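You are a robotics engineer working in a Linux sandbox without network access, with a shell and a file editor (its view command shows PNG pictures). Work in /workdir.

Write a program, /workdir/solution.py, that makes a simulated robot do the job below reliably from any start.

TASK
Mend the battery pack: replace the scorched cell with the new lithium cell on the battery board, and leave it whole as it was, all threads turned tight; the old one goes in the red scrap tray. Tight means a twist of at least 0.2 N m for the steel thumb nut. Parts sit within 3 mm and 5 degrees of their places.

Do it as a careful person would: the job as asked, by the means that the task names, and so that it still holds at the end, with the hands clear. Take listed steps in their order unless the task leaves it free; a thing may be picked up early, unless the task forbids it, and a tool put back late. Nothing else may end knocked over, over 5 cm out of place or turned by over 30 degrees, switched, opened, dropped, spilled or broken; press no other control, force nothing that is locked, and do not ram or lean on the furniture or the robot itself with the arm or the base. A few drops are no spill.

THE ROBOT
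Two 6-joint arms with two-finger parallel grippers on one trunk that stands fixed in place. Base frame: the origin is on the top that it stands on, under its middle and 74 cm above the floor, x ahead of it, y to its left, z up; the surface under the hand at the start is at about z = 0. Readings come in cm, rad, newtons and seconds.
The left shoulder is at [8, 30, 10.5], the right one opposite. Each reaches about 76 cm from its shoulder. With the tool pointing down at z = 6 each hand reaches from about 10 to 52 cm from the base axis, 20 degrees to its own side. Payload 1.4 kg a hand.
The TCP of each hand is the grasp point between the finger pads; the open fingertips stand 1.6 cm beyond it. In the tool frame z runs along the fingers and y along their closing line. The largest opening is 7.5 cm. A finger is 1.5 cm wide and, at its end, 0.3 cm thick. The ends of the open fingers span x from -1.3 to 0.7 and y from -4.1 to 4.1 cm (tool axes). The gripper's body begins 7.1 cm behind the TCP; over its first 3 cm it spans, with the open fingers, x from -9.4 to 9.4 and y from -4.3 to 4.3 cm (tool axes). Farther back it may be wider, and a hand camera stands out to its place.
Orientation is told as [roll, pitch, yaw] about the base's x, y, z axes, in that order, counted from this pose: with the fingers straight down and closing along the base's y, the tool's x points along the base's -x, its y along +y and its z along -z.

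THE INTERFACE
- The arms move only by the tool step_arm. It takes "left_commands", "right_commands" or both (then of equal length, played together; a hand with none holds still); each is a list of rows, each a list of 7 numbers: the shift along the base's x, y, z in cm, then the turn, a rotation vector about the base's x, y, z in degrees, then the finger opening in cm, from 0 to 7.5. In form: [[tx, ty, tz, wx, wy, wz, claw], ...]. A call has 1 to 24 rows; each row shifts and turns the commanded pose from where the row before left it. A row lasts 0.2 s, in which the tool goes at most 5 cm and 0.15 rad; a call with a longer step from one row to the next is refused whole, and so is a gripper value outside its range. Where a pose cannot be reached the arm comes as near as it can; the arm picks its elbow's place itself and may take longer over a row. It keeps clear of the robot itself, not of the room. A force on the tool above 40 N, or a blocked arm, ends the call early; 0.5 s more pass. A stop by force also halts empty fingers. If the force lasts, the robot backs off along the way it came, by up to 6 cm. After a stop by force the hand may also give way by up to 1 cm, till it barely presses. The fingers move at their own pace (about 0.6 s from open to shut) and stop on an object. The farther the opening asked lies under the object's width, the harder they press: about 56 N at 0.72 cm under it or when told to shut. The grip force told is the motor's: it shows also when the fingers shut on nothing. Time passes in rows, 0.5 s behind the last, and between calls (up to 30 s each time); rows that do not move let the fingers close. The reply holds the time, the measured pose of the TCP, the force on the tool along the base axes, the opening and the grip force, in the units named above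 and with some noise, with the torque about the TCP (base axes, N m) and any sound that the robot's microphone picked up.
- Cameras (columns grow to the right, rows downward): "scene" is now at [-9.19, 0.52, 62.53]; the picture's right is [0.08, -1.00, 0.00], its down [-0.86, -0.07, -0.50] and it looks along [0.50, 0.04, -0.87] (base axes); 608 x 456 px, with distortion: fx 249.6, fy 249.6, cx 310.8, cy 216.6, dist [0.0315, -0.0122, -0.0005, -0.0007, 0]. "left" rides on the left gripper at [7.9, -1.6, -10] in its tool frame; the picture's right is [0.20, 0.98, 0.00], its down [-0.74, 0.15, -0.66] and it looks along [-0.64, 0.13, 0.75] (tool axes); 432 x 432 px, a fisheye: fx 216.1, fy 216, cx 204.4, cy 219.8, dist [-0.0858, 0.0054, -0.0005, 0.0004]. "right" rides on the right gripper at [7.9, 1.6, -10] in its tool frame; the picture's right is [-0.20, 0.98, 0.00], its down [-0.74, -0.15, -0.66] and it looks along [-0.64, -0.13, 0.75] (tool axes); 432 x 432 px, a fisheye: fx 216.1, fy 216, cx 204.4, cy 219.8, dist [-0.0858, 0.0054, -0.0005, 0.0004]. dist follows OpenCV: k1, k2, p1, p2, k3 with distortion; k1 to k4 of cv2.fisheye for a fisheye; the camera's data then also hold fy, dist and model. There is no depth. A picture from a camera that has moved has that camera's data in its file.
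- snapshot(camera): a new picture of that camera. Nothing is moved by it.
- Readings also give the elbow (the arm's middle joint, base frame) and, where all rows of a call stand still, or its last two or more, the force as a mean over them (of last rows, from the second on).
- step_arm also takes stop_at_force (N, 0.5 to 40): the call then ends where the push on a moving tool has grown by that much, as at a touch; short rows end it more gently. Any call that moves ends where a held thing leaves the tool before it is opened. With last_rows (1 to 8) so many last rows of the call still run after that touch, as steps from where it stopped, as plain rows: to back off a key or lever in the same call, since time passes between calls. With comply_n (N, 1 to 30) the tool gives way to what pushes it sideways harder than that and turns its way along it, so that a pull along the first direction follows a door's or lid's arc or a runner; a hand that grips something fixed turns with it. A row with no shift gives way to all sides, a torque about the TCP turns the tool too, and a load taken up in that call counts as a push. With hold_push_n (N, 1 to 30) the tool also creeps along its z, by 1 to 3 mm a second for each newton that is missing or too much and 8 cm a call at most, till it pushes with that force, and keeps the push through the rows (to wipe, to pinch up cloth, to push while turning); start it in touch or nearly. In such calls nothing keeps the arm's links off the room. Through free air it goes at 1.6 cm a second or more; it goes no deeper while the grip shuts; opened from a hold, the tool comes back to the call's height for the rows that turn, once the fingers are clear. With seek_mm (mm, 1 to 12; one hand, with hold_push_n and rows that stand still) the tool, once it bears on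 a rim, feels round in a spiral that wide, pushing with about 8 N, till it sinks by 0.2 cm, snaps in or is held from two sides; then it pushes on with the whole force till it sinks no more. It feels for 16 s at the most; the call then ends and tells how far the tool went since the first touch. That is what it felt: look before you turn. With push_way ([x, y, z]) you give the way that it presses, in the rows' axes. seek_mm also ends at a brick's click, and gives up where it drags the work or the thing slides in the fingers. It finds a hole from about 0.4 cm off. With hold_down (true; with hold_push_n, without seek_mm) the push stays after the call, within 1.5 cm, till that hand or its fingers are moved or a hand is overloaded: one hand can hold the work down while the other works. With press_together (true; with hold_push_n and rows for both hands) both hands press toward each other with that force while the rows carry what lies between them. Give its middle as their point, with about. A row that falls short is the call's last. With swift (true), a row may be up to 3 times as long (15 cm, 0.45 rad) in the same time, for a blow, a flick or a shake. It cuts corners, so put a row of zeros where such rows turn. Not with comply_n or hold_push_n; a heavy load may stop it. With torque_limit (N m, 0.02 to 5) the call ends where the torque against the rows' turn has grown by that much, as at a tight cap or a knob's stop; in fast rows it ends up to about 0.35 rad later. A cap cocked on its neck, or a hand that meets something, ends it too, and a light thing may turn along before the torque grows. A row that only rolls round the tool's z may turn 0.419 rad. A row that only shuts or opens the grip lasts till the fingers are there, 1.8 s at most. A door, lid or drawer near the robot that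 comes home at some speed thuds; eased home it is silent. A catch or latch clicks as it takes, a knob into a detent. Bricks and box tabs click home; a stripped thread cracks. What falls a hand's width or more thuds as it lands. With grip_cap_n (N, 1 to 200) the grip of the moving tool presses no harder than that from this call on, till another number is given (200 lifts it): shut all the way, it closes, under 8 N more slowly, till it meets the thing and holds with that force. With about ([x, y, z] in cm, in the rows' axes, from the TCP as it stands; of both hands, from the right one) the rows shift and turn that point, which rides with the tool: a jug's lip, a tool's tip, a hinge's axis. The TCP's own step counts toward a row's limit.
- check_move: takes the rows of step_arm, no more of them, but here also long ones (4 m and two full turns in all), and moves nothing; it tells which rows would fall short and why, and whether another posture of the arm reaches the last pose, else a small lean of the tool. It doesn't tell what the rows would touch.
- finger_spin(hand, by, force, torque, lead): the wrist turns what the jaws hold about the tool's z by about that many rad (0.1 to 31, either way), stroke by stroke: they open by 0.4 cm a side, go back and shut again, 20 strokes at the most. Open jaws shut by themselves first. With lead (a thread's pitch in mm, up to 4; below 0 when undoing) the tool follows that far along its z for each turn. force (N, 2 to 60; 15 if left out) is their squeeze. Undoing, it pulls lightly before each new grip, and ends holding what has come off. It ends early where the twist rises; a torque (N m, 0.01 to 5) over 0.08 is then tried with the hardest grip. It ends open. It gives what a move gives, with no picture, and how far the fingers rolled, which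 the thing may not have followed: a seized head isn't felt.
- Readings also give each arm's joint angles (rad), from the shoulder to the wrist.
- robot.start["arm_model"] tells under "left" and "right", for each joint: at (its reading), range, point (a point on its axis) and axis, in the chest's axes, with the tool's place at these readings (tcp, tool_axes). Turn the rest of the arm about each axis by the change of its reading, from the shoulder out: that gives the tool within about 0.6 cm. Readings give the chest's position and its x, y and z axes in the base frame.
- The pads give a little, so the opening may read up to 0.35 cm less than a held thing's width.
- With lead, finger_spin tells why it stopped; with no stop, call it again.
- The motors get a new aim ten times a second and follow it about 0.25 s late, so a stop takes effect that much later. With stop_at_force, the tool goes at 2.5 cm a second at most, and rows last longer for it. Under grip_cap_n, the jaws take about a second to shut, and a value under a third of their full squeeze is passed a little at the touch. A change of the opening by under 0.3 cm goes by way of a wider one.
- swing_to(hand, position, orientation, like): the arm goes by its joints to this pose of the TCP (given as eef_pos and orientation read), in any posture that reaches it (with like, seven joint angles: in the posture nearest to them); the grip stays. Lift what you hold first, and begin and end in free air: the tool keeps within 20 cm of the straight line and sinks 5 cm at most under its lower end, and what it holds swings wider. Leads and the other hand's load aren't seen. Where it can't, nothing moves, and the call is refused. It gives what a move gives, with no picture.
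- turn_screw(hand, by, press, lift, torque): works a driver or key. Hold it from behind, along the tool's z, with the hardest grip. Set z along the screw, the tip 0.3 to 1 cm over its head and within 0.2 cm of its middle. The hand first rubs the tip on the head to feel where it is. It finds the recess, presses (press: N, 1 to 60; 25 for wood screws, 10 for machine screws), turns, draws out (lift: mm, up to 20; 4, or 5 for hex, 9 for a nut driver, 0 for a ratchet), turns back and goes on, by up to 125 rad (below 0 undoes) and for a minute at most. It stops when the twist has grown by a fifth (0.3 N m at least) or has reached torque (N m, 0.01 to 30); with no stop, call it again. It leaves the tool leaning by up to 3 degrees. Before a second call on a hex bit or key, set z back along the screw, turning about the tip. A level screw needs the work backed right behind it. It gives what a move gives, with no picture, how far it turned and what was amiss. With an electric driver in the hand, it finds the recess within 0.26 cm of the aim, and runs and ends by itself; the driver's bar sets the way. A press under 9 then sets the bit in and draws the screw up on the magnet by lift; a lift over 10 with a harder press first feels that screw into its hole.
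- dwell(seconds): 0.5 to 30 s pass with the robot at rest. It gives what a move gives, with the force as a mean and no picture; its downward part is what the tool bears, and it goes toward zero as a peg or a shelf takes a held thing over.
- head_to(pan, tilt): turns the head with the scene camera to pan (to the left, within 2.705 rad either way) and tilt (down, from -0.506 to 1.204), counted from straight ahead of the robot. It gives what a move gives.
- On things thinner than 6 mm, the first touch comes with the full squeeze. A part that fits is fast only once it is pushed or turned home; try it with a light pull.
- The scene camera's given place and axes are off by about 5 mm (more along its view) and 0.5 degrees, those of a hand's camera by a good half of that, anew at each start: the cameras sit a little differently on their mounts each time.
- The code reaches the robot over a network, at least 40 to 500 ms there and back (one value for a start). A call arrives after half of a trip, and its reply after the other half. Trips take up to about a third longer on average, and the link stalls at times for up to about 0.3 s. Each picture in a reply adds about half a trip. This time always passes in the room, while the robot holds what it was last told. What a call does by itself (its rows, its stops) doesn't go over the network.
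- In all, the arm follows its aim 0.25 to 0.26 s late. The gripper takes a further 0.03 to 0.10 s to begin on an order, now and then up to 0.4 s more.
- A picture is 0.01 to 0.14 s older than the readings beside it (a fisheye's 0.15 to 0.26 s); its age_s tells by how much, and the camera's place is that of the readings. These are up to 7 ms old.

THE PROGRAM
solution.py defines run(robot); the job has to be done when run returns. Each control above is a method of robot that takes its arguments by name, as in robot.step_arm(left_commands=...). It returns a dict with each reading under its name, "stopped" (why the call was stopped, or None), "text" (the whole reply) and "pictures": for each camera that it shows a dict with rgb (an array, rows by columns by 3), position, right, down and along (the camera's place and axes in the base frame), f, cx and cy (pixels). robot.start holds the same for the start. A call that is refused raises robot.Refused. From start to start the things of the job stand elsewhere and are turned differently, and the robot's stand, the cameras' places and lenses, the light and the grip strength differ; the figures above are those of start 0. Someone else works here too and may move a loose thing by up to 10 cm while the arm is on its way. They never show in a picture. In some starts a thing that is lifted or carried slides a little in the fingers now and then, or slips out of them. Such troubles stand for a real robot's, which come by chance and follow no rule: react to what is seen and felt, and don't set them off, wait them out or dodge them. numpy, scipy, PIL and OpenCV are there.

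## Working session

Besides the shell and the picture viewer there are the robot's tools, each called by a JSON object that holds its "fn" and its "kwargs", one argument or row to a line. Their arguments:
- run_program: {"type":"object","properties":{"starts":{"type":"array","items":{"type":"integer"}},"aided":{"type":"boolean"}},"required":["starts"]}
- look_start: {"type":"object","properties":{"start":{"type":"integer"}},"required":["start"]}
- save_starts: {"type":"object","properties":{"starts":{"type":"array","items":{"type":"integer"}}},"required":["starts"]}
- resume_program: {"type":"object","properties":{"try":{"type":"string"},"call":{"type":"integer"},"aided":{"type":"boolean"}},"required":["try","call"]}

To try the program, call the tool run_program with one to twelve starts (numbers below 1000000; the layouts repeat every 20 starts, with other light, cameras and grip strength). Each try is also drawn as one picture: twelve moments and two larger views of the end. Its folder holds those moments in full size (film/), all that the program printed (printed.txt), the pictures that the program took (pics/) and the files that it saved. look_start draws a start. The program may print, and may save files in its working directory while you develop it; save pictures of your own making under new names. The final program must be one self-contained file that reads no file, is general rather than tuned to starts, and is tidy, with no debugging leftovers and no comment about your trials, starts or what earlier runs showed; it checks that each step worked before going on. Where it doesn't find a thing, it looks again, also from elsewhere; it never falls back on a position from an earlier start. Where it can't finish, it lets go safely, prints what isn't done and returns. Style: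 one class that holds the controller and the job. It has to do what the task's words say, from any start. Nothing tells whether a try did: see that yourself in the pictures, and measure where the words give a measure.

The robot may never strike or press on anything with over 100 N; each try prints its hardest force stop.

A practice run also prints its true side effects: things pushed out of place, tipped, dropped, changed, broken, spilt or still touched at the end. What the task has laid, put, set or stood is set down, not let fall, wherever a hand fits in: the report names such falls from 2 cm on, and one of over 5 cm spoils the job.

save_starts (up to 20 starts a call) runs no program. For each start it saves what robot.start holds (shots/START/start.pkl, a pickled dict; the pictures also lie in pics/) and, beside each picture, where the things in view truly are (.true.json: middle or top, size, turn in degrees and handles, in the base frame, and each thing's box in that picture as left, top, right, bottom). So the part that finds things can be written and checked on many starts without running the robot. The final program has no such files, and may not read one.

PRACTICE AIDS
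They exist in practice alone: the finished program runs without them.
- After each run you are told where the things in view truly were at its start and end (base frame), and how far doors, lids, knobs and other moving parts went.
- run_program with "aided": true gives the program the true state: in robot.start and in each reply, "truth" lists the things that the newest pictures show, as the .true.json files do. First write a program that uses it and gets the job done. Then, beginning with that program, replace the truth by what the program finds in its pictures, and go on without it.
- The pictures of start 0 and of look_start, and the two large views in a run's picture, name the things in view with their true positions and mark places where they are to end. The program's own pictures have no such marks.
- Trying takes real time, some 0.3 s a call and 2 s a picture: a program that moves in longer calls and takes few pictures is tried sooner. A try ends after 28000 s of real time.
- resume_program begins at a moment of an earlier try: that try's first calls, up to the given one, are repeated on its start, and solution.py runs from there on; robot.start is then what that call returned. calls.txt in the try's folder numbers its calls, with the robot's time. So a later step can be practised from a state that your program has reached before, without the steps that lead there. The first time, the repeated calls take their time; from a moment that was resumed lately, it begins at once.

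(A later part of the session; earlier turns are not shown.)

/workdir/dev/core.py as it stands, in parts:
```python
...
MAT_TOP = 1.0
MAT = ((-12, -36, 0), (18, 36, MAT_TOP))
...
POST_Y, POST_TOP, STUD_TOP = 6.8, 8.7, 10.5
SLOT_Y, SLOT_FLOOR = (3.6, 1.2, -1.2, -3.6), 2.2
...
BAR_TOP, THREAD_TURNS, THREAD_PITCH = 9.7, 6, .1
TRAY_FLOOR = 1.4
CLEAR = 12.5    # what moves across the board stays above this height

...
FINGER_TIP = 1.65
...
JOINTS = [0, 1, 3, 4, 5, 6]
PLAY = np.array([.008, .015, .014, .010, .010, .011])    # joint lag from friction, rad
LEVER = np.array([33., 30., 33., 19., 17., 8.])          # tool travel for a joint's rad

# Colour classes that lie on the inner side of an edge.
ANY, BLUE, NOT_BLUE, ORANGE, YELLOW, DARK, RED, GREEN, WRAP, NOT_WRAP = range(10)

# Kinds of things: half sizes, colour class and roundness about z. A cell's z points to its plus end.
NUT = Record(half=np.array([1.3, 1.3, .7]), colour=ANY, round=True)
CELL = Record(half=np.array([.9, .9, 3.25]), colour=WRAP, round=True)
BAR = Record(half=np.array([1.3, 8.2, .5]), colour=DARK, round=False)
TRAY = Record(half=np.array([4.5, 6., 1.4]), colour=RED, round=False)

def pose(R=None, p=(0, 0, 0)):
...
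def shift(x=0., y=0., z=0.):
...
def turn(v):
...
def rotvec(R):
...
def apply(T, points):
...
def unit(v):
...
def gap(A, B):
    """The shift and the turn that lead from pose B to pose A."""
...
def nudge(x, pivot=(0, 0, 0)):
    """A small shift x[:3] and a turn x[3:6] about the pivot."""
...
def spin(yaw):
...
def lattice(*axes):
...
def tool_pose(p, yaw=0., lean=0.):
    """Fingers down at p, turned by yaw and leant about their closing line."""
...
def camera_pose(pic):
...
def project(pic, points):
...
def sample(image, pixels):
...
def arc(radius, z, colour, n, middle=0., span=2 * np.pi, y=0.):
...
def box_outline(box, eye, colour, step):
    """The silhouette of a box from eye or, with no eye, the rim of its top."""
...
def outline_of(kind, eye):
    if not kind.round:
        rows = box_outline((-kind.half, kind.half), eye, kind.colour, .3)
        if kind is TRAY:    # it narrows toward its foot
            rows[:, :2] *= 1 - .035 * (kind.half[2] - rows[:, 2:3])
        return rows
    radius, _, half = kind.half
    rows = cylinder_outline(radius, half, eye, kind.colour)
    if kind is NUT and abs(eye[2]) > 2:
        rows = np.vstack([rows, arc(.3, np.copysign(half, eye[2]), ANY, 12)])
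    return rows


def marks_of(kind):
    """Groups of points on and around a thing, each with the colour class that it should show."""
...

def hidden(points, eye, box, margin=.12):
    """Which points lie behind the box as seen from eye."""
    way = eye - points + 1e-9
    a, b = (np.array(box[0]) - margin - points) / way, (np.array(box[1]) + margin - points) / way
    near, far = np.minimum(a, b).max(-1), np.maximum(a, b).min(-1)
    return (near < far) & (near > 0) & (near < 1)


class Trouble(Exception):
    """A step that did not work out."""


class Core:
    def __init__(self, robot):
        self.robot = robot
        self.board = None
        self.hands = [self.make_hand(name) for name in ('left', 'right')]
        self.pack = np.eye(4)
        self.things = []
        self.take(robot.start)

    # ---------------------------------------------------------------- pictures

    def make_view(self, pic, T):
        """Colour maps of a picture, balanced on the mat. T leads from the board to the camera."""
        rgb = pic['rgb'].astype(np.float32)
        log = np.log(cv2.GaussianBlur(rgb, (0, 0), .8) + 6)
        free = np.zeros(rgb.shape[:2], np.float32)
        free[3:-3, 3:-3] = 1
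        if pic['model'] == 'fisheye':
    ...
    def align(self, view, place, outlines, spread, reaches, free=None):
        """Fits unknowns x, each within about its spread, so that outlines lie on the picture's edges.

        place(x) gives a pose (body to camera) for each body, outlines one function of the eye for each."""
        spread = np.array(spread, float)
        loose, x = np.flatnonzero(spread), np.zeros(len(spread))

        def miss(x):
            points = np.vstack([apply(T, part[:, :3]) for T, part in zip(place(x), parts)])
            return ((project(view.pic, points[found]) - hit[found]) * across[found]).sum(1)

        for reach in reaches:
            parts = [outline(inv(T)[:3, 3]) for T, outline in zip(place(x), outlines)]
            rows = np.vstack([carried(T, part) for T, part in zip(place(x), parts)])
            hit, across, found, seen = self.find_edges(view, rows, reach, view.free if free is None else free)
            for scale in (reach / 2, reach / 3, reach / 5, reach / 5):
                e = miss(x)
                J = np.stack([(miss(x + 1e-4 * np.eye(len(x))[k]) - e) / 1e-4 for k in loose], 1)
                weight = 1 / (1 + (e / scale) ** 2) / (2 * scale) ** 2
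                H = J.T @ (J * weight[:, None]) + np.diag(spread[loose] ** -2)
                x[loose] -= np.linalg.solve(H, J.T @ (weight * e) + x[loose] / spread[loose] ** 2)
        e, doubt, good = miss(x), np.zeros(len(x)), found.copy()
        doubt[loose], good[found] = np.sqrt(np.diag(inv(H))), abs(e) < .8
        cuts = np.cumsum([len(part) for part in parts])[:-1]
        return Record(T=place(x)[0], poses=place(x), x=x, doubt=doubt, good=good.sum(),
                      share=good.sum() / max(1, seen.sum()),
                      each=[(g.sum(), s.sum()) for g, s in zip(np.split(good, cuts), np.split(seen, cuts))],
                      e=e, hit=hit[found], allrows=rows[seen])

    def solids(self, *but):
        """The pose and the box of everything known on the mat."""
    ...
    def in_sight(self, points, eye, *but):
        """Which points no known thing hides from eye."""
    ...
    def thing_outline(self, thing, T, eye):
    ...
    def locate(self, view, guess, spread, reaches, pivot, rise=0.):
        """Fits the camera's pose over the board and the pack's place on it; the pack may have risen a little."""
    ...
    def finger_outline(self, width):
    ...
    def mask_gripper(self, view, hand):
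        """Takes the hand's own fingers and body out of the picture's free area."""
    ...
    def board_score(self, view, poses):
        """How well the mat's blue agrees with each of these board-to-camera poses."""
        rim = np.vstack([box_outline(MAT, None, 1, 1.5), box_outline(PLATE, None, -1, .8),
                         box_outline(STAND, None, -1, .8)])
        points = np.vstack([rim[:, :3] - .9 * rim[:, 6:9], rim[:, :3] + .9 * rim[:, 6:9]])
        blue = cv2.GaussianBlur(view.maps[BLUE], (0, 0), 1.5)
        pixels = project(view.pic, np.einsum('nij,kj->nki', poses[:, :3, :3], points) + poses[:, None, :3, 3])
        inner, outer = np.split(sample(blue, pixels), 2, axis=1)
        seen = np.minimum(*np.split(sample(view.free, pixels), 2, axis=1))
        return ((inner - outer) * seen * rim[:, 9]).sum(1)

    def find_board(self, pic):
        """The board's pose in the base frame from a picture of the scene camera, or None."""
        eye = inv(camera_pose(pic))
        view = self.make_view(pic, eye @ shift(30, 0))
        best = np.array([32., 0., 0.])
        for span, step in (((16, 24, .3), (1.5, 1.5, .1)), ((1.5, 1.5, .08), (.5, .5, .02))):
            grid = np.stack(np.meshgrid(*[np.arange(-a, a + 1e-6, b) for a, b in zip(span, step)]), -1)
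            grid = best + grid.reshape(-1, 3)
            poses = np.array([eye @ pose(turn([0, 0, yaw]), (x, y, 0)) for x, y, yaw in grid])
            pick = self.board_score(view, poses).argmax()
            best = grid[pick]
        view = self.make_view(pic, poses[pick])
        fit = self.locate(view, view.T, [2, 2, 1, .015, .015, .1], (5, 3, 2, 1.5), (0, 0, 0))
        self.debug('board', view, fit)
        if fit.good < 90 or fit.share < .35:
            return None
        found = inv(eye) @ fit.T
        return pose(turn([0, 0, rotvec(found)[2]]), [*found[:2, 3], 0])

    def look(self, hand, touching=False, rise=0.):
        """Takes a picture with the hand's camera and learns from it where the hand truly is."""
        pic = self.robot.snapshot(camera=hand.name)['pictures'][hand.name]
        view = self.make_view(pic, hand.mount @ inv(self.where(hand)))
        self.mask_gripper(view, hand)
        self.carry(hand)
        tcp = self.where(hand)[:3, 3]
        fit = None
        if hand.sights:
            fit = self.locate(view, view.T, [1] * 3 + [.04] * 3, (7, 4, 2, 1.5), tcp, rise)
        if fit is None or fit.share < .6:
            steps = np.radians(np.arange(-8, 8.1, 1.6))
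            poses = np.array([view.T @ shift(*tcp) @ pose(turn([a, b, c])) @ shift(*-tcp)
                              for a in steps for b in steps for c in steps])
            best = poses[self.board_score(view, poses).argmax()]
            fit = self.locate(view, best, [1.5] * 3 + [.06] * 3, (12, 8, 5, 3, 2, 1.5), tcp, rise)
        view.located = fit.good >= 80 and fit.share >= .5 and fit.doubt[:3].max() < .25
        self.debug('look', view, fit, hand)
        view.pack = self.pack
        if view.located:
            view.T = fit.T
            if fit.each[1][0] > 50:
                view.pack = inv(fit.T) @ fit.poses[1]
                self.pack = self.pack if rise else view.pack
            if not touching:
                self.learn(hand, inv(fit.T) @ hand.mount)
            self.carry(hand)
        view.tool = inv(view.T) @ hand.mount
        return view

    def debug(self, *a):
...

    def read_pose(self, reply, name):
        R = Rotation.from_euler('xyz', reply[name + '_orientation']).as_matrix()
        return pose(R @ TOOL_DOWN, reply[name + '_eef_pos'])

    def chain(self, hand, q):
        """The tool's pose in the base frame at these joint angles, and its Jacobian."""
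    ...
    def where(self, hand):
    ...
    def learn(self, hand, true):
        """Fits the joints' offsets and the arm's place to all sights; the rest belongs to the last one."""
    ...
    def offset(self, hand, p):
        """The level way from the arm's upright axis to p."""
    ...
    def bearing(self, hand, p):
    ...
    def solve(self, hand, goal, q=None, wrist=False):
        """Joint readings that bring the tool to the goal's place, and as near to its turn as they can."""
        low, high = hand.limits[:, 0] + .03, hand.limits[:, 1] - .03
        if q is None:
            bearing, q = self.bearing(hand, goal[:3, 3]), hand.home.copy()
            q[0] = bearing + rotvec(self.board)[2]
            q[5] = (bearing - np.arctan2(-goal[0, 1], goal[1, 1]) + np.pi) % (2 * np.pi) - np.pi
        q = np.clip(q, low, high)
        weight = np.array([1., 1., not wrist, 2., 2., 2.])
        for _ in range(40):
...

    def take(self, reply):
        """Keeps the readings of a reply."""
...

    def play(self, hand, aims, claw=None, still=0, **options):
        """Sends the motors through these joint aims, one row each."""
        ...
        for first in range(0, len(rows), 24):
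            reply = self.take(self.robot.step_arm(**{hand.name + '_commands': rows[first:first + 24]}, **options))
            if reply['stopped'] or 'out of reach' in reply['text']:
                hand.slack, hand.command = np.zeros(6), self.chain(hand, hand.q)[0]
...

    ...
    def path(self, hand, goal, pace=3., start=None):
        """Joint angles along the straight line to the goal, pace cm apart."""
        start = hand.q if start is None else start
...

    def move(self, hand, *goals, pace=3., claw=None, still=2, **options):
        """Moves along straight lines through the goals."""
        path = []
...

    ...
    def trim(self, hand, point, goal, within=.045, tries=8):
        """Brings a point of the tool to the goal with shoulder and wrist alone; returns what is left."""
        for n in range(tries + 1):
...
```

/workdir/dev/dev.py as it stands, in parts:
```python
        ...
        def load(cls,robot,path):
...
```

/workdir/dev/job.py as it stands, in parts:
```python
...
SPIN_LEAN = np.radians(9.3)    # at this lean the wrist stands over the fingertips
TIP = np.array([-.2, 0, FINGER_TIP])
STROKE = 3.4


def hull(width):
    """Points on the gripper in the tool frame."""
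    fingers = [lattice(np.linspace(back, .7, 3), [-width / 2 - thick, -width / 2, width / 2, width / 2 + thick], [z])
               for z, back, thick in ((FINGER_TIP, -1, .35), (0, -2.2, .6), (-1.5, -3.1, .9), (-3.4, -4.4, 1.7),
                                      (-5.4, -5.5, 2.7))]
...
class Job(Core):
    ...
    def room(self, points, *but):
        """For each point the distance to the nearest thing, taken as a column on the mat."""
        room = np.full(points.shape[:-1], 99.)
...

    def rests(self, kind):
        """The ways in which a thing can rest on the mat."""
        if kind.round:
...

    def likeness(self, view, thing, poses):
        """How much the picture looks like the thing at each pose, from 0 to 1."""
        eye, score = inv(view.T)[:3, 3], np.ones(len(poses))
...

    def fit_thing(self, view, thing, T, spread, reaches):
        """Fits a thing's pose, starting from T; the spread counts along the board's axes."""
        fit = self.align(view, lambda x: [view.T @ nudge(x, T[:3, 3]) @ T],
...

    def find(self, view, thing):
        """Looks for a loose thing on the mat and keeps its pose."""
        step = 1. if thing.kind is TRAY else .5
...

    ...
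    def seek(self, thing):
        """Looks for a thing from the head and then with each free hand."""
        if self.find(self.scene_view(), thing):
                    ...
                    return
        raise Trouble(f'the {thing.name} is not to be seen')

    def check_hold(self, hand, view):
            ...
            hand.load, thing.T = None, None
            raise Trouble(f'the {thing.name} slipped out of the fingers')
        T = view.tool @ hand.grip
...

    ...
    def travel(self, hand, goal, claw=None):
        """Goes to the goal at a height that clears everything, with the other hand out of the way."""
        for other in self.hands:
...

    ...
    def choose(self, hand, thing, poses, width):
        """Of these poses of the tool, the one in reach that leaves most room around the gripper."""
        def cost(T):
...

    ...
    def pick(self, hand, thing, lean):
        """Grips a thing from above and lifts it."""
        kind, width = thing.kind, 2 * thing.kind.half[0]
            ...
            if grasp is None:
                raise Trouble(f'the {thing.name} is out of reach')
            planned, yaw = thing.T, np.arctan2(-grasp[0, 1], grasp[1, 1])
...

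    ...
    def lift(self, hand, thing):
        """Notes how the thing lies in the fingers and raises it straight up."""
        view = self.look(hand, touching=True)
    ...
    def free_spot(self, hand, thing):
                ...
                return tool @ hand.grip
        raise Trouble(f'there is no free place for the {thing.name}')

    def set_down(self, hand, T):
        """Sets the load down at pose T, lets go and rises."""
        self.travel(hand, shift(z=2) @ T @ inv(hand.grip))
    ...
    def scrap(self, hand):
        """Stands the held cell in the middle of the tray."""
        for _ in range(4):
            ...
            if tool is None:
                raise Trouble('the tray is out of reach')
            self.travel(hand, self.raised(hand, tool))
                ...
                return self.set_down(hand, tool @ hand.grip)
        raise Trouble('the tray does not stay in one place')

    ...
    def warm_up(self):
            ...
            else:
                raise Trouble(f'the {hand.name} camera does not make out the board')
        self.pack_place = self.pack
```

View /workdir/v/a.png

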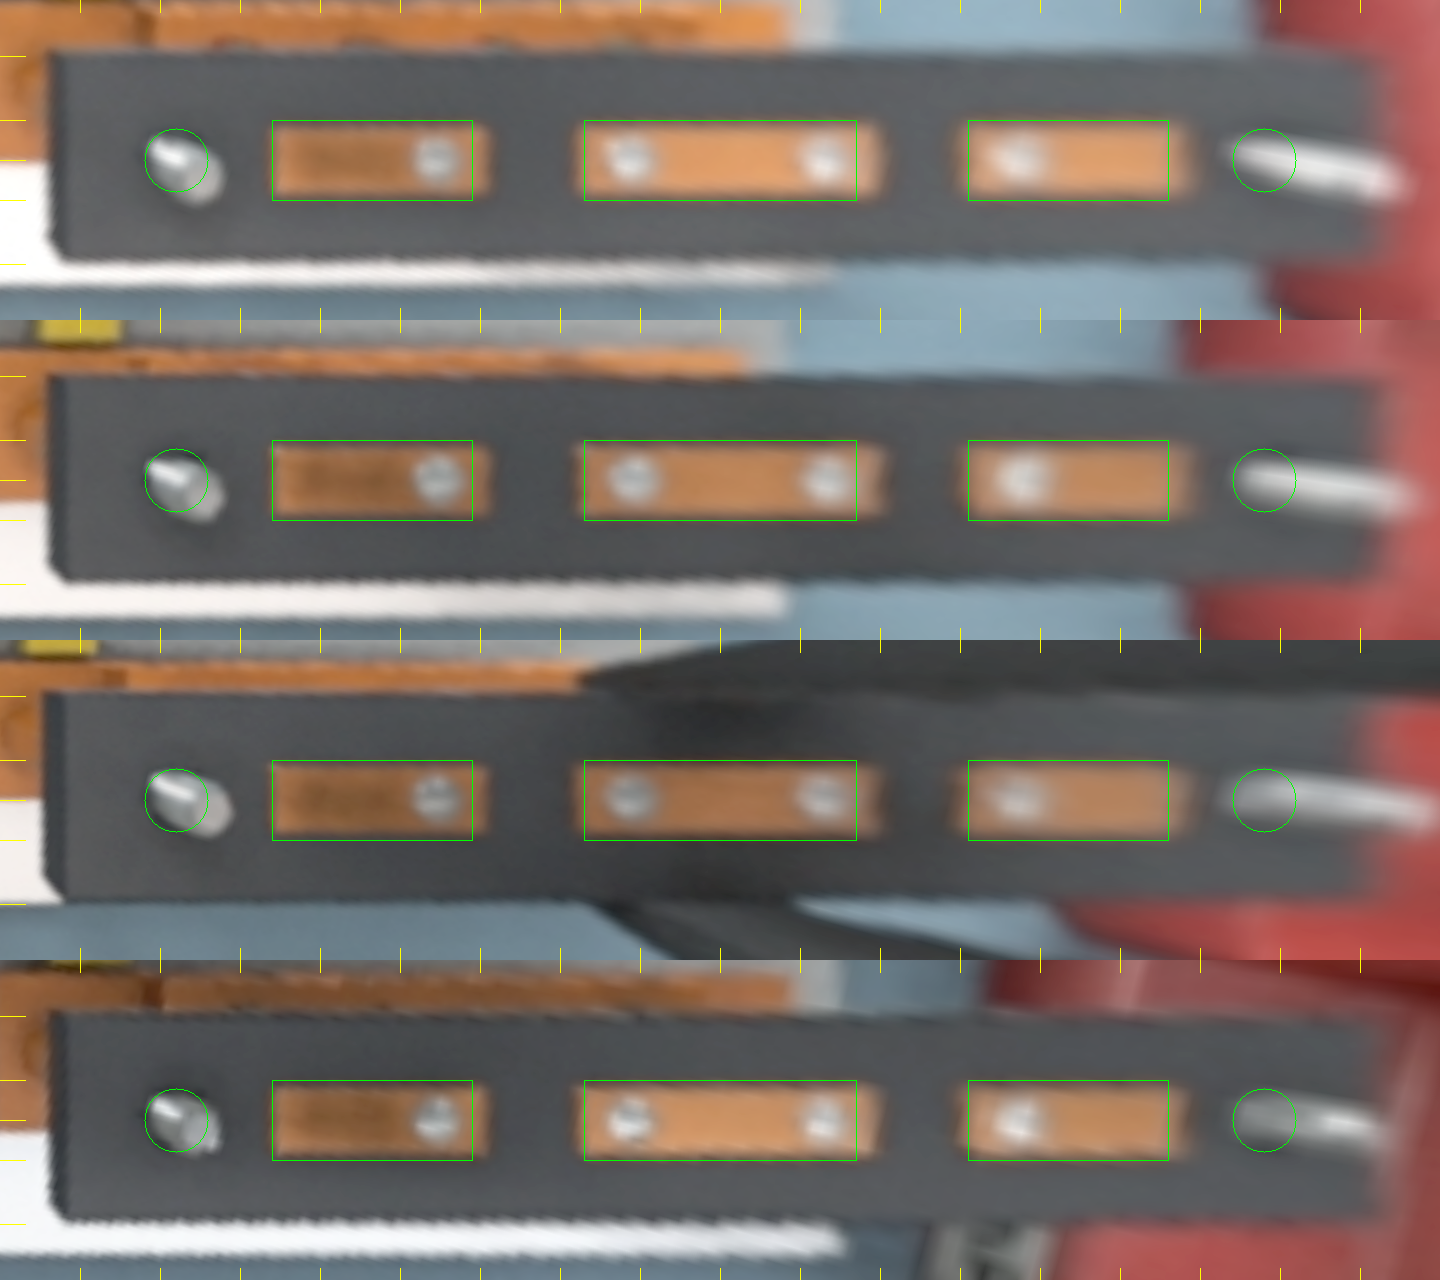

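```bash
cd /workdir/dev; mkdir -p old; cp core.py job.py dev.py dbg.py ld.py old/
python - <<'E'
core=open('core.py').read()
head=core[:core.index('class Trouble')]
open('part1.py','w').write(head)
E
python - <<'E'
import re
s=open('/workdir/dev/part1.py').read()
s=s.replace('''PLAY = np.array([.008, .015, .014, .010, .010, .011])    # joint lag from friction, rad
LEVER = np.array([33., 30., 33., 19., 17., 8.])          # tool travel for a joint's rad
''','''TIP = np.array([-.2, 0, FINGER_TIP])
PLAY = np.array([.007, .014, .013, .009, .010, .011])    # joint lag from friction, rad
LEVER = np.array([33., 30., 33., 19., 17., 8.])          # tool travel for a joint's rad
STIFFNESS = np.array([80., 80., 80., 10., 10., 10.])     # N m for a joint's rad
SPIN_LEAN = np.radians(9.3)                              # at this lean the wrist stands over the fingertips
STROKE = 3.4
ALL_YAWS = np.arange(-np.pi, np.pi, np.pi / 12)
''')
s=s.replace('''# Kinds of things: half sizes, colour class and roundness about z. A cell's z points to its plus end.
NUT = Record(half=np.array([1.3, 1.3, .7]), colour=ANY, round=True)
CELL = Record(half=np.array([.9, .9, 3.25]), colour=WRAP, round=True)
BAR = Record(half=np.array([1.3, 8.2, .5]), colour=DARK, round=False)
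''','''# Kinds of things: half sizes, colour class, roundness about z, and the lean and depth of the fingers on it.
# A cell's z points to its plus end.
NUT = Record(half=np.array([1.3, 1.3, .7]), colour=ANY, round=True, lean=SPIN_LEAN, depth=.95)
CELL = Record(half=np.array([.9, .9, 3.25]), colour=WRAP, round=True, lean=.4, depth=1.7)
BAR = Record(half=np.array([1.3, 8.2, .5]), colour=ANY, round=False, lean=.25, depth=.65)
''')
s=s.replace('''TRAY_FLOOR = 1.4
''','''STRIPS = [((-.45, a, .5), (.45, b, .56)) for a, b in ((-5.65, -3), (-1.82, 1.82), (3, 5.65))]    # on the bar
TRAY_FLOOR = 1.4
''')
s=s.replace('''            rows[:, :2] *= 1 - .035 * (kind.half[2] - rows[:, 2:3])
''','''            rows[:, :2] *= 1 - .035 * (kind.half[2] - rows[:, 2:3])
        elif eye[2] > 2:
            rows = np.vstack([rows, *[box_outline(strip, None, ORANGE, .2) for strip in STRIPS]])
''')
s=s.replace('''        rows = np.vstack([rows, arc(.3, np.copysign(half, eye[2]), ANY, 12)])
''','''        face = np.copysign(half, eye[2])
        rows = np.vstack([rows, arc(.3, face, ANY, 12), arc(radius, face, ANY, 10, np.arctan2(eye[1], eye[0]), 2.)])
''')
i=s.index('def hidden(')
s=s[:i]+'''def hidden(points, eye, box):
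    """Which points lie in the box, or behind it as seen from eye."""
    way, ends = eye - points + 1e-9, []
    for margin in (.12, -.04):
        a, b = (np.array(box[0]) - margin - points) / way, (np.array(box[1]) + margin - points) / way
        ends += [np.minimum(a, b).max(-1), np.maximum(a, b).min(-1)]
    near, far, inner_near, inner_far = ends
    return (near < 1) & ((near < far) & (near > 0) | (inner_near < inner_far) & (inner_far > 0))


def hull(width):
    """Points on the gripper in the tool frame."""
    fingers = [lattice(np.linspace(back, .7, 3), [-width / 2 - thick, -width / 2, width / 2, width / 2 + thick], [z])
               for z, back, thick in ((FINGER_TIP, -1, .35), (0, -2.2, .6), (-1.5, -3.1, .9), (-3.4, -4.4, 1.7),
                                      (-5.4, -5.5, 2.7))]
    return np.vstack([*fingers, lattice(np.linspace(-9.4, 10.4, 11), np.linspace(-4.3, 4.3, 5), [-7.1])])


def corners(kind, step=99.):
    return lattice(*[np.linspace(-h, h, 2 + int(2 * h / step)) for h in kind.half])


def height(kind, T):
    """Half the height of a thing at pose T."""
    if kind.round:
        return np.hypot(*T[2, :2]) * kind.half[0] + abs(T[2, 2]) * kind.half[2]
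    return abs(T[2, :3]) @ kind.half


def yaw_of(T):
    """The turn of a pose's y axis about the upright."""
    return np.arctan2(-T[0, 1], T[1, 1])


def wrapped(angle):
    return (angle + np.pi) % (2 * np.pi) - np.pi


'''
open('/workdir/dev/part1.py','w').write(s)
core=open('/workdir/dev/core.py').read()
vis=core[core.index('    # ---------------------------------------------------------------- pictures'):core.index('    def look(')]
vis=vis.replace(''',
                      e=e, hit=hit[found], allrows=rows[seen])''',')').replace("        self.debug('board', view, fit)\n",'')
open('/workdir/dev/part3.py','w').write(vis)
E
cat > part2.py <<'E'
class PackMender:
    """Sees, moves and mends. A step that does not work out raises RuntimeError."""

    def __init__(self, robot):
        self.robot = robot
        self.board = None
        self.hands = [self.make_hand(name, side) for name, side in (('left', 1), ('right', -1))]
        self.pack = self.pack_place = np.eye(4)
        self.things = []
        self.bar = self.add('contact bar', BAR, shift(z=BAR_TOP - BAR.half[2]))
        self.nuts = [self.add(f'{side} nut', NUT, shift(0, y, BAR_TOP + NUT.half[2]))
                     for side, y in (('right', -POST_Y), ('left', POST_Y))]
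        self.cells = [self.add('cell', CELL, shift(0, y, SLOT_FLOOR + CELL.half[2])) for y in SLOT_Y]
        self.new, self.tray = self.add('new cell', CELL), self.add('scrap tray', TRAY)
        self.take(robot.start)

    def add(self, name, kind, seat=None):
        """A thing has a pose T on the board (None while unknown) and, while it sits on the pack, a seat there."""
        thing = Record(name=name, kind=kind, seat=seat, place=seat, T=seat, turns=0.)
        self.things.append(thing)
        return thing

E
cat > part4.py <<'E'
    def look(self, hand, touching=False):
        """Takes a picture with the hand's camera and learns from it where the hand truly is."""
        pic = self.robot.snapshot(camera=hand.name)['pictures'][hand.name]
        view = self.make_view(pic, hand.mount @ inv(self.where(hand)))
        self.mask_gripper(view, hand)
        self.carry(hand)
        tcp = self.where(hand)[:3, 3]
        fit = None
        if hand.sights:
            fit = self.locate(view, view.T, [.5] * 3 + [.03] * 3, (7, 4, 2, 1.5), tcp)
        if fit is None or fit.share < .6:
            steps = np.radians(np.arange(-8, 8.1, 1.6))
            poses = np.array([view.T @ nudge([0, 0, 0, *angles], tcp) for angles in lattice(steps, steps, steps)])
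            best = poses[self.board_score(view, poses).argmax()]
            wide = self.locate(view, best, [1.] * 3 + [.05] * 3, (12, 8, 5, 3, 2, 1.5), tcp)
            if fit is None or wide.good > fit.good:
                fit = wide
        view.located = fit.good >= 80 and fit.share >= .5 and fit.doubt[:3].max() < .35
        if view.located:
            view.T = fit.T
            if fit.each[1][0] > 50:
                self.pack = inv(fit.T) @ fit.poses[1]
            if not touching:
                self.learn(hand, inv(fit.T) @ hand.mount)
            self.carry(hand)
        view.tool = inv(view.T) @ hand.mount
        return view

    def carry(self, hand):
        """Moves the poses of things along with the hand and the pack."""
        if hand.load is not None:
            hand.load.T = self.where(hand) @ hand.grip
        for thing in self.things:
            if thing.seat is not None:
                thing.T = self.pack @ thing.seat

    def calibrate(self, hand):
        """Finds how the camera sits on the hand from the open fingers in its picture."""
        view = self.look(hand)
        fit = self.align(view, lambda x: [hand.mount @ nudge(x, inv(hand.mount)[:3, 3])],
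                         [lambda eye: self.finger_outline(hand.width)], [.4] * 3 + [.005] * 3,
                         (12, 7, 4, 2, 1.5), view.lens)
        if not view.located or fit.share < .7:
            return False
        hand.mount, hand.sights = fit.T, []
        self.learn(hand, inv(view.T) @ hand.mount)
        return True

    # ---------------------------------------------------------------- the arms

    def make_hand(self, name, side):
        start = self.robot.start
        model = start['arm_model'][name]
        chest = pose(np.array(start['chest axes']).T, start['chest position'])
        hand = Record(name=name, side=side, zero=np.array(model['at'])[JOINTS], limits=np.array(model['range'])[JOINTS],
                      points=apply(chest, model['point'])[JOINTS],
                      axes=unit(np.array(model['axis'])[JOINTS] @ chest[:3, :3].T),
                      tool=chest @ pose(turn(rotvec(np.array(model['tool_axes']).T)), model['tcp']),
                      errors=np.zeros(9), sights=[], sag=np.zeros(6), play=PLAY.copy(), load=None, grip=None,
                      claw=7.5, away=False)
        hand.q = hand.zero.copy()
        hand.command = self.read_pose(start, name)
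        hand.mount = inv(camera_pose(start['pictures'][name])) @ hand.command
        return hand

E
python - <<'E'
core=open('/workdir/dev/core.py').read()
arm=core[core.index('    def read_pose('):core.index('    def play(')]
arm=arm.replace('''            bearing, q = self.bearing(hand, goal[:3, 3]), hand.home.copy()
            q[0] = bearing + rotvec(self.board)[2]
            q[5] = (bearing - np.arctan2(-goal[0, 1], goal[1, 1]) + np.pi) % (2 * np.pi) - np.pi
''','''            bearing, q = self.bearing(hand, goal[:3, 3]), hand.zero.copy()
            q[0] = (bearing + yaw_of(self.board)) * np.sign(hand.axes[0, 2])
            q[5] = wrapped(yaw_of(goal) - bearing) * np.sign(hand.axes[5, 2])
''')
open('/workdir/dev/part4.py','a').write(arm)
E
cat > part5.py <<'E'
    def play(self, hand, aims, claw=None, **options):
        """Sends the motors through these joint aims, one row each. Returns whether nothing stopped them."""
        if claw is not None:
            hand.claw = claw
        low, high = hand.limits[:, 0] + .005, hand.limits[:, 1] - .005
        poses = [hand.command] + [self.chain(hand, np.clip(q, low, high))[0] for q in aims]
        rows = []
        for a, b in zip(poses, poses[1:]):
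            step = gap(b, a)
            n = int(max(norm(step[:3]) / 4.5, norm(step[3:]) / .148)) + 1
            rows += [[*(step[:3] / n).tolist(), *np.degrees(step[3:] / n).tolist(), hand.claw]] * n
        hand.command, done = poses[-1], True
        for first in range(0, len(rows), 24):
            reply = self.take(self.robot.step_arm(**{hand.name + '_commands': rows[first:first + 24]}, **options))
            if reply['stopped'] or 'out of reach' in reply['text']:
                hand.command, done = self.read_pose(reply, hand.name), False
                self.take(self.robot.dwell(seconds=.6))
                break
        thing = hand.load
        if thing is not None and hand.width < 2 * thing.kind.half[0] - .5:
            hand.load, thing.T = None, None
            raise RuntimeError(f'the {thing.name} slipped out of the fingers')
        return done

    def rest(self, hand, claw=None, rows=1, **options):
        """Lets the joints stay where they are, free of strain, while the fingers move."""
        self.play(hand, [hand.q + hand.sag] * rows, claw, **options)

    def preload(self, hand, q, push):
        """How far the aims must lie off the joints for the tool to bear down with push newtons."""
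        lead = -push * self.chain(hand, q)[1][2] / 100 / STIFFNESS
        return lead + np.sign(lead) * hand.play * [0, 1, 1, 0, 0, 0]

    def follow(self, hand, path, claw=None, still=2, push=None, **options):
        """Follows a path of joint angles, each aim ahead by the lag that friction will cause.

        In free air (no push) it learns that lag; else it ends bearing down with push newtons."""
        aims, before, way, run = [], hand.q, np.zeros(6), np.zeros(6)
        for q in path:
            now = np.sign(q - before) * (abs(q - before) * LEVER > .04)
            run = np.where(now * run < 0, 0, run) + abs(now) * (q - before)
            way, before = np.where(now == 0, way, now), np.where(now == 0, before, q)
            aims.append(q + hand.sag + way * hand.play)
        if still:
            last = path[-1] + hand.sag + (self.preload(hand, path[-1], push) if push else 0)
            aims += [aims[-1]] * (still - 1) + [last] * (3 if push else 1)
        done = self.play(hand, aims, claw, **options)
        if done and still and push is None:
            miss = np.clip(path[-1] - hand.q, -.012, .012) * (abs(run) > .03)
            hand.sag = np.clip(hand.sag + .25 * miss, -.02, .02)
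            hand.play = np.clip(hand.play + .25 * way * miss, .3 * PLAY, 2 * PLAY)
        return done

    def path(self, hand, goal, pace, start):
        """Joint angles along the straight line to the goal, pace cm apart."""
        end = self.solve(hand, goal)
        a, b = self.model(hand, start)[0], self.model(hand, end)[0]
        if norm(gap(goal, b)[:3]) > 1. or norm(gap(goal, b)[3:]) > .6:
            raise RuntimeError(f'a pose is out of reach for the {hand.name} arm')
        step = gap(b, a)
        n = int(max(norm(step[:3]) / pace, norm(step[3:]) / .12, abs(end - start).max() / .15)) + 1
        path = []
        for s in np.arange(1, n) / n:
            q = start + s * (end - start)
            path.append(self.solve(hand, pose(self.model(hand, q)[0], a[:3, 3] + s * step[:3]), q))
        return path + [end]

    def move(self, hand, *goals, pace=3., claw=None, still=2, push=None):
        """Moves along straight lines through the goals."""
        path = []
        for goal in goals:
            path += self.path(hand, goal, pace, path[-1] if path else hand.q)
        if not self.follow(hand, path, claw, still, push):
            raise RuntimeError(f'the {hand.name} arm was stopped on its way')

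    def trim(self, hand, point, goal, within=.045, tries=8):
        """Brings a point of the tool to the goal with shoulder and wrist alone; returns what is left."""
        lead = np.zeros(6)
        for n in range(tries + 1):
            T, J = self.model(hand, hand.q)
            arm = T[:3, :3] @ point
            J = J[:3] + np.cross(J[3:].T, arm).T
            off = goal - T[:3, 3] - arm
            want = np.zeros(6)
            want[[1, 3, 4]] = np.linalg.solve(J[:, [1, 3, 4]], off)
            if abs(off[2]) < 3 * within:
                want[1], want[[3, 4]] = 0, np.linalg.solve(J[:2, [3, 4]], off[:2])
            want *= abs(want) * LEVER > within
            if n == tries or not want.any():
                return off
            way, before = np.sign(want), hand.q
            lead = want + way * np.maximum(.8 * hand.play, way * lead)
            self.play(hand, [before + hand.sag + lead] * 2 + [before + hand.sag + want])
            lead -= hand.q - before

    # ---------------------------------------------------------------- finding things

    def room(self, points, *but):
        """For each point the distance to the nearest thing, taken as a column on the mat."""
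        room = np.full(points.shape[:-1], 99.)
        for frame, box in self.solids(*but):
            top = apply(frame, lattice(*zip(*box)))[:, 2].max()
            local = apply(inv(frame), points * [1, 1, 0] + [0, 0, (top + frame[2, 3]) / 2])
            level = abs(frame[2, :3]) < .7
            beside = norm(np.maximum(0, np.maximum(box[0] - local, local - box[1])) * level, axis=-1)
            room = np.minimum(room, np.hypot(beside, np.maximum(0, points[..., 2] - top)))
        return room

    def rests(self, kind):
        """The ways in which a thing can rest on the mat."""
        if kind.round:
            poses = [np.eye(4)]
        else:
            poses = [spin(yaw) for yaw in np.arange(0, np.pi, .13 if kind is BAR else .26)]
        return [shift(z=MAT_TOP + height(kind, T)) @ T for T in poses]

    def likeness(self, view, thing, poses):
        """How much the picture looks like the thing at each pose, from 0 to 1."""
        eye, score = inv(view.T)[:3, 3], np.ones(len(poses))
        for points, colour in marks_of(thing.kind):
            points = np.einsum('nij,kj->nki', poses[:, :3, :3], points) + poses[:, None, :3, 3]
            pixels = project(view.pic, apply(view.T, points))
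            value, seen = sample(view.maps[colour], pixels), sample(view.free, pixels)
            hopeful = score * (value * seen).mean(1) > .15
            seen[hopeful] *= self.in_sight(points[hopeful], eye, thing)
            score *= hopeful * (value * seen).sum(1) / np.maximum(seen.sum(1), .7 * seen.shape[1])
        return score

    def fit_thing(self, view, thing, T, spread, reaches):
        """Fits a thing's pose, starting from T; the spread counts along the board's axes."""
        fit = self.align(view, lambda x: [view.T @ nudge(x, T[:3, 3]) @ T],
                         [lambda eye: self.thing_outline(thing, T, eye)], spread, reaches)
        fit.T = inv(view.T) @ fit.T
        return fit

    def find(self, view, thing):
        """Looks for a loose thing on the mat and keeps its pose."""
        step = 1. if thing.kind is TRAY else .5
        places = lattice(np.arange(MAT[0][0], MAT[1][0], step), np.arange(MAT[0][1], MAT[1][1], step), [0])
        places = places[sample(view.free, project(view.pic, apply(view.T, places + [0, 0, 2]))) > 0]
        places = places[self.room(places, thing) > .5]
        poses = np.array([shift(*place) for place in places]).reshape(-1, 4, 4)
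        best, T = .4, None
        for rest in self.rests(thing.kind) if len(poses) else ():
            score = self.likeness(view, thing, poses @ rest)
            if score.max() > best:
                best, T = score.max(), poses[score.argmax()] @ rest
        if T is None:
            return False
        size = view.pic['f'] / norm(apply(view.T, T[:3, 3]))
        fit = self.fit_thing(view, thing, T, [.5, .5, 0, 0, 0, .15], (np.ceil(.6 * size), np.ceil(.3 * size), 1.5))
        if fit.share < .45 or fit.good < 10:
            return False
        if thing.T is not None and not thing.kind.round and fit.T[:3, 1] @ thing.T[:3, 1] < 0:
            fit.T = fit.T @ spin(np.pi)
        thing.T = fit.T
        return True

    def scene_view(self):
        pic = self.robot.snapshot(camera='scene')['pictures']['scene']
        view = self.make_view(pic, inv(camera_pose(pic)) @ self.board)
        view.T = self.locate(view, view.T, [1, 1, 1, .015, .015, .02], (5, 3, 2, 1.5), (0, 0, 0)).T
        return view

    def seek(self, thing):
        """Looks for a thing from the head and then with each free hand."""
        if self.find(self.scene_view(), thing):
            return
        for hand in self.hands:
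            for x, y in ((-2, 22), (-2, 8), (8, 22), (-7, 30), (7, 10), (-7, 0)) if hand.load is None else ():
                p = np.array([x, y * hand.side, 17.])
                self.travel(hand, tool_pose(p, self.bearing(hand, p), .3), claw=7.5)
                if self.find(self.look(hand), thing):
                    return
        raise RuntimeError(f'the {thing.name} is not to be seen')

    def check_hold(self, hand, view):
        """Measures where the load lies in the fingers; returns whether that worked."""
        thing = hand.load
        T = view.tool @ hand.grip
        outline = [lambda eye: self.thing_outline(thing, T, eye)]
        for spread, reaches in (([.03, .03, .03, .005, .005, .005], (2, 1.5)),
                                ([.4, .05, .4, .015, .15, .015], (9, 6, 4, 2, 1.5))):
            fit = self.align(view, lambda x: [hand.mount @ nudge(x, TIP - [0, 0, .5]) @ hand.grip], outline, spread, reaches)
            if fit.share > .6:
                hand.grip = inv(hand.mount) @ fit.T
                self.carry(hand)
                return True
        return False

    # ---------------------------------------------------------------- moving things

    def raised(self, hand, T):
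        """The tool's pose T, lifted till gripper and load clear everything."""
        points = hull(hand.claw)
        if hand.load is not None:
            points = np.vstack([points, apply(hand.grip, corners(hand.load.kind))])
        return shift(z=max(0, CLEAR - apply(T, points)[:, 2].min())) @ T

    def travel(self, hand, goal, claw=None):
        """Goes to the goal at a height that clears everything, with the other hand out of the way."""
        for other in self.hands:
            if other is not hand:
                self.go_home(other)
        hand.away = True
        self.move(hand, self.raised(hand, self.where(hand)), pace=2., still=0)
        self.move(hand, self.raised(hand, goal), goal, claw=claw)

    def go_home(self, hand):
        if hand.away:
            home = self.raised(hand, self.model(hand, hand.zero)[0])
            self.move(hand, self.raised(hand, self.where(hand)), home)
            hand.away = False

    def by_distance(self, *points):
        return sorted(self.hands, key=lambda hand: max(norm(self.offset(hand, p)) for p in points))

    def choose(self, hand, poses, width, *but):
        """Of these poses of the tool, the one in reach that leaves most room around the gripper."""
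        def cost(T):
            roll = yaw_of(T) - self.bearing(hand, T[:3, 3])
            return -min(2.5, self.room(apply(T, hull(width)), *but).min()) - .4 * np.cos(roll)
        for T in sorted(poses, key=cost):
            if self.reaches(hand, T) and self.reaches(hand, shift(z=3) @ T):
                return T
        return None

    def placings(self, kind, grip, T, yaws):
        """The poses of the tool that bring a thing with this grip to T; for a round thing one at each yaw."""
        tool = T @ inv(grip)
        return [nudge([0, 0, 0, 0, 0, yaw - yaw_of(tool)], T[:3, 3]) @ tool for yaw in yaws] if kind.round else [tool]

    def grasp_at(self, kind, T, yaw):
        return tool_pose(T[:3, 3] + [0, 0, height(kind, T) - kind.depth], yaw, kind.lean) @ shift(*-TIP)

    def yaws(self, thing):
        """The yaws of the tool at which a thing can be gripped."""
        if thing.kind.round and thing.seat is None:
            return ALL_YAWS
        return yaw_of(thing.T if thing.seat is None else self.pack) + np.array([-np.pi / 2, np.pi / 2])

    def pick(self, hand, thing, grasp):
        """Grips a thing from above and lifts it."""
        kind, width = thing.kind, 2 * thing.kind.half[0]
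        planned, yaw, over = thing.T, yaw_of(grasp), shift(z=kind.depth + 1.2)
        self.travel(hand, self.raised(hand, over @ grasp), claw=width + 2.4)
        for near in (False, True):
            if near:
                self.move(hand, over @ grasp)
            view = self.look(hand)
            if thing.seat is None and not self.find(view, thing):
                thing.T = None
            if thing.T is None or norm(gap(thing.T, planned)[:3]) > 1.5:
                raise RuntimeError(f'the {thing.name} is not where it was')
            yaw = max(self.yaws(thing), key=lambda other: np.cos(other - yaw))
            grasp = self.grasp_at(kind, thing.T, yaw)
        self.move(hand, grasp, pace=.7, still=3)
        self.trim(hand, TIP, apply(grasp, TIP), .08, 3)
        if not (self.shut(hand, width, 40) and self.lift(hand, thing)):
            self.rest(hand, width + 2.4)
            raise RuntimeError(f'the {thing.name} could not be lifted')

    def shut(self, hand, width, force):
        self.rest(hand, 0., 2, grip_cap_n=force)
        return abs(hand.width - width) < .35

    def tug(self, hand, force):
        """Pulls upward and tells how far the hand rose."""
        before = self.where(hand)
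        self.follow(hand, [hand.q], still=1, push=-force)
        return self.where(hand)[2, 3] - before[2, 3]

    def lift(self, hand, thing):
        """Notes how the thing lies in the fingers and raises it straight up."""
        view = self.look(hand, touching=True)
        if thing.seat is None:
            middle = view.tool @ shift(*apply(inv(view.tool), thing.T[:3, 3]) * [1, 0, 1])
            fit = self.fit_thing(view, thing, pose(thing.T, [*middle[:2, 3], thing.T[2, 3]]), [.3, .3, 0, 0, 0, .05],
                                 (6, 3, 2, 1.5))
            if fit.share > .5:
                thing.T = fit.T
        start, seat = self.where(hand), thing.seat
        hand.load, hand.grip, thing.seat = thing, inv(view.tool) @ thing.T, None
        if seat is not None:
            self.move(hand, shift(z=1.) @ start, pace=.35, push=0)
            if self.where(hand)[2, 3] - start[2, 3] < .6:
                self.move(hand, start, pace=.35, push=0)
                hand.load, thing.seat = None, seat
                return False
        self.move(hand, shift(z=2.5) @ start, pace=.5, still=0)
        self.move(hand, self.raised(hand, self.where(hand)), pace=1.5)
        self.check_hold(hand, self.look(hand))
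        return True

    def free_spot(self, hand, taker):
        """A pose of the hand's load on a free part of the mat, where the taker reaches it well."""
        thing, kind = hand.load, hand.load.kind
        places = lattice(np.arange(MAT[0][0] + 3, MAT[1][0] - 2, 1.5), np.arange(MAT[0][1] + 3, MAT[1][1] - 2, 1.5),
                         [MAT_TOP + kind.half[2]])
        options = []
        for yaw in (0,) if kind.round else np.arange(0, 2 * np.pi, np.pi / 4):
            points = places[:, None] + apply(spin(yaw), corners(kind, 2.))
            inside = ((points > np.add(MAT[0], 1.5)) & (points < np.add(MAT[1], -1.5)))[..., :2].all((1, 2))
            room = self.room(points, thing).min(1)
            for place, free in zip(places[inside & (room > 2)], room[inside & (room > 2)]):
                stretch = max(max(0, abs(norm(self.offset(arm, place)) - 28) - 5) for arm in (hand, taker))
                options.append((.4 * stretch + .1 * norm(place[:2]) - min(free, 4.5), yaw, place))
        for _, yaw, place in sorted(options, key=lambda option: option[0])[:120]:
            poses = self.placings(kind, hand.grip, shift(*place) @ spin(yaw), ALL_YAWS)
            tool = self.choose(hand, poses, 2 * kind.half[0] + 2.4, thing)
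            if tool is not None and self.room(apply(tool, hull(5.)), thing).min() > 1.5:
                return tool @ hand.grip
        raise RuntimeError(f'there is no free place for the {thing.name}')

    def set_down(self, hand, T):
        """Sets the load down at pose T, lets go and rises."""
        self.travel(hand, shift(z=2) @ T @ inv(hand.grip))
        self.check_hold(hand, self.look(hand))
        self.move(hand, shift(z=-.35) @ T @ inv(hand.grip), pace=.5, still=3, push=0)
        self.let_go(hand, T)

    def let_go(self, hand, T):
        thing, hand.load = hand.load, None
        self.rest(hand, 2 * thing.kind.half[0] + 2)
        thing.T = T
        self.move(hand, shift(z=3.5) @ self.where(hand), pace=1.)

    def park(self, hand, taker=None):
        thing = hand.load
        self.set_down(hand, self.free_spot(hand, taker or hand))
        if not self.find(self.look(hand), thing):
            thing.T = None

    def fetch(self, thing, T=None, yaws=ALL_YAWS, hands=None):
        """Picks a thing up so that the hand can bring it to T at one of the yaws; returns that hand."""
        kind, claw = thing.kind, 2 * thing.kind.half[0] + 2.4
        if thing.T is None:
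            self.seek(thing)
        grasps = [self.grasp_at(kind, thing.T, yaw) for yaw in self.yaws(thing)]
        takers = hands or self.by_distance(*[P[:3, 3] for P in (thing.T, T) if P is not None])
        for hand in takers:
            for some in [grasps] if kind.round else [[grasp] for grasp in grasps]:
                grasp = self.choose(hand, some, claw, thing)
                if grasp is not None and (T is None or self.choose(
                        hand, self.placings(kind, inv(grasp) @ thing.T, T, yaws), claw, thing) is not None):
                    self.pick(hand, thing, grasp)
                    return hand
        raise RuntimeError(f'the {thing.name} is out of reach')

    def scrap(self, hand):
        """Stands the held cell in the middle of the tray."""
        for _ in range(4):
            planned = self.tray.T
            T = shift(*planned[:2, 3], TRAY_FLOOR + CELL.half[2])
            tool = self.choose(hand, self.placings(CELL, hand.grip, T, ALL_YAWS), 4., self.tray, hand.load)
            if tool is None:
                raise RuntimeError('the tray is out of reach')
            self.travel(hand, self.raised(hand, tool))
            view = self.look(hand)
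            self.check_hold(hand, view)
            if not self.find(view, self.tray):
                self.seek(self.tray)
            if norm(gap(self.tray.T, planned)[:3]) < 1.:
                return self.set_down(hand, tool @ hand.grip)
        raise RuntimeError('the tray does not stay in one place')

    def warm_up(self):
        self.board = self.find_board(self.robot.start['pictures']['scene'])
        view = self.scene_view()
        self.find(view, self.tray)
        self.find(view, self.new)
        for hand in self.hands:
            for x, y in ((-2, 14), (-4, 18), (0, 10)):
                p = np.array([x, y * hand.side, 16.])
                self.travel(hand, tool_pose(p, self.bearing(hand, p) / 2, .2), claw=7.5)
                if self.calibrate(hand):
                    break
            else:
                raise RuntimeError(f'the {hand.name} camera does not make out the board')
        self.pack_place = self.pack
E
cat part1.py part2.py part3.py part4.py part5.py > sol.py; rm part?.py; python -c "import sol"; wc -l sol.py; grep -n "rise" sol.py
```

```text
1010 sol.py
401:    def locate(self, view, guess, spread, reaches, pivot, rise=0.):
402:        """Fits the camera's pose over the board and the pack's place on it; the pack may have risen a little."""
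407:                          [*spread, .25, .25, rise, rise / 8, rise / 8, .025], reaches)
946:        """Sets the load down at pose T, lets go and rises."""
```

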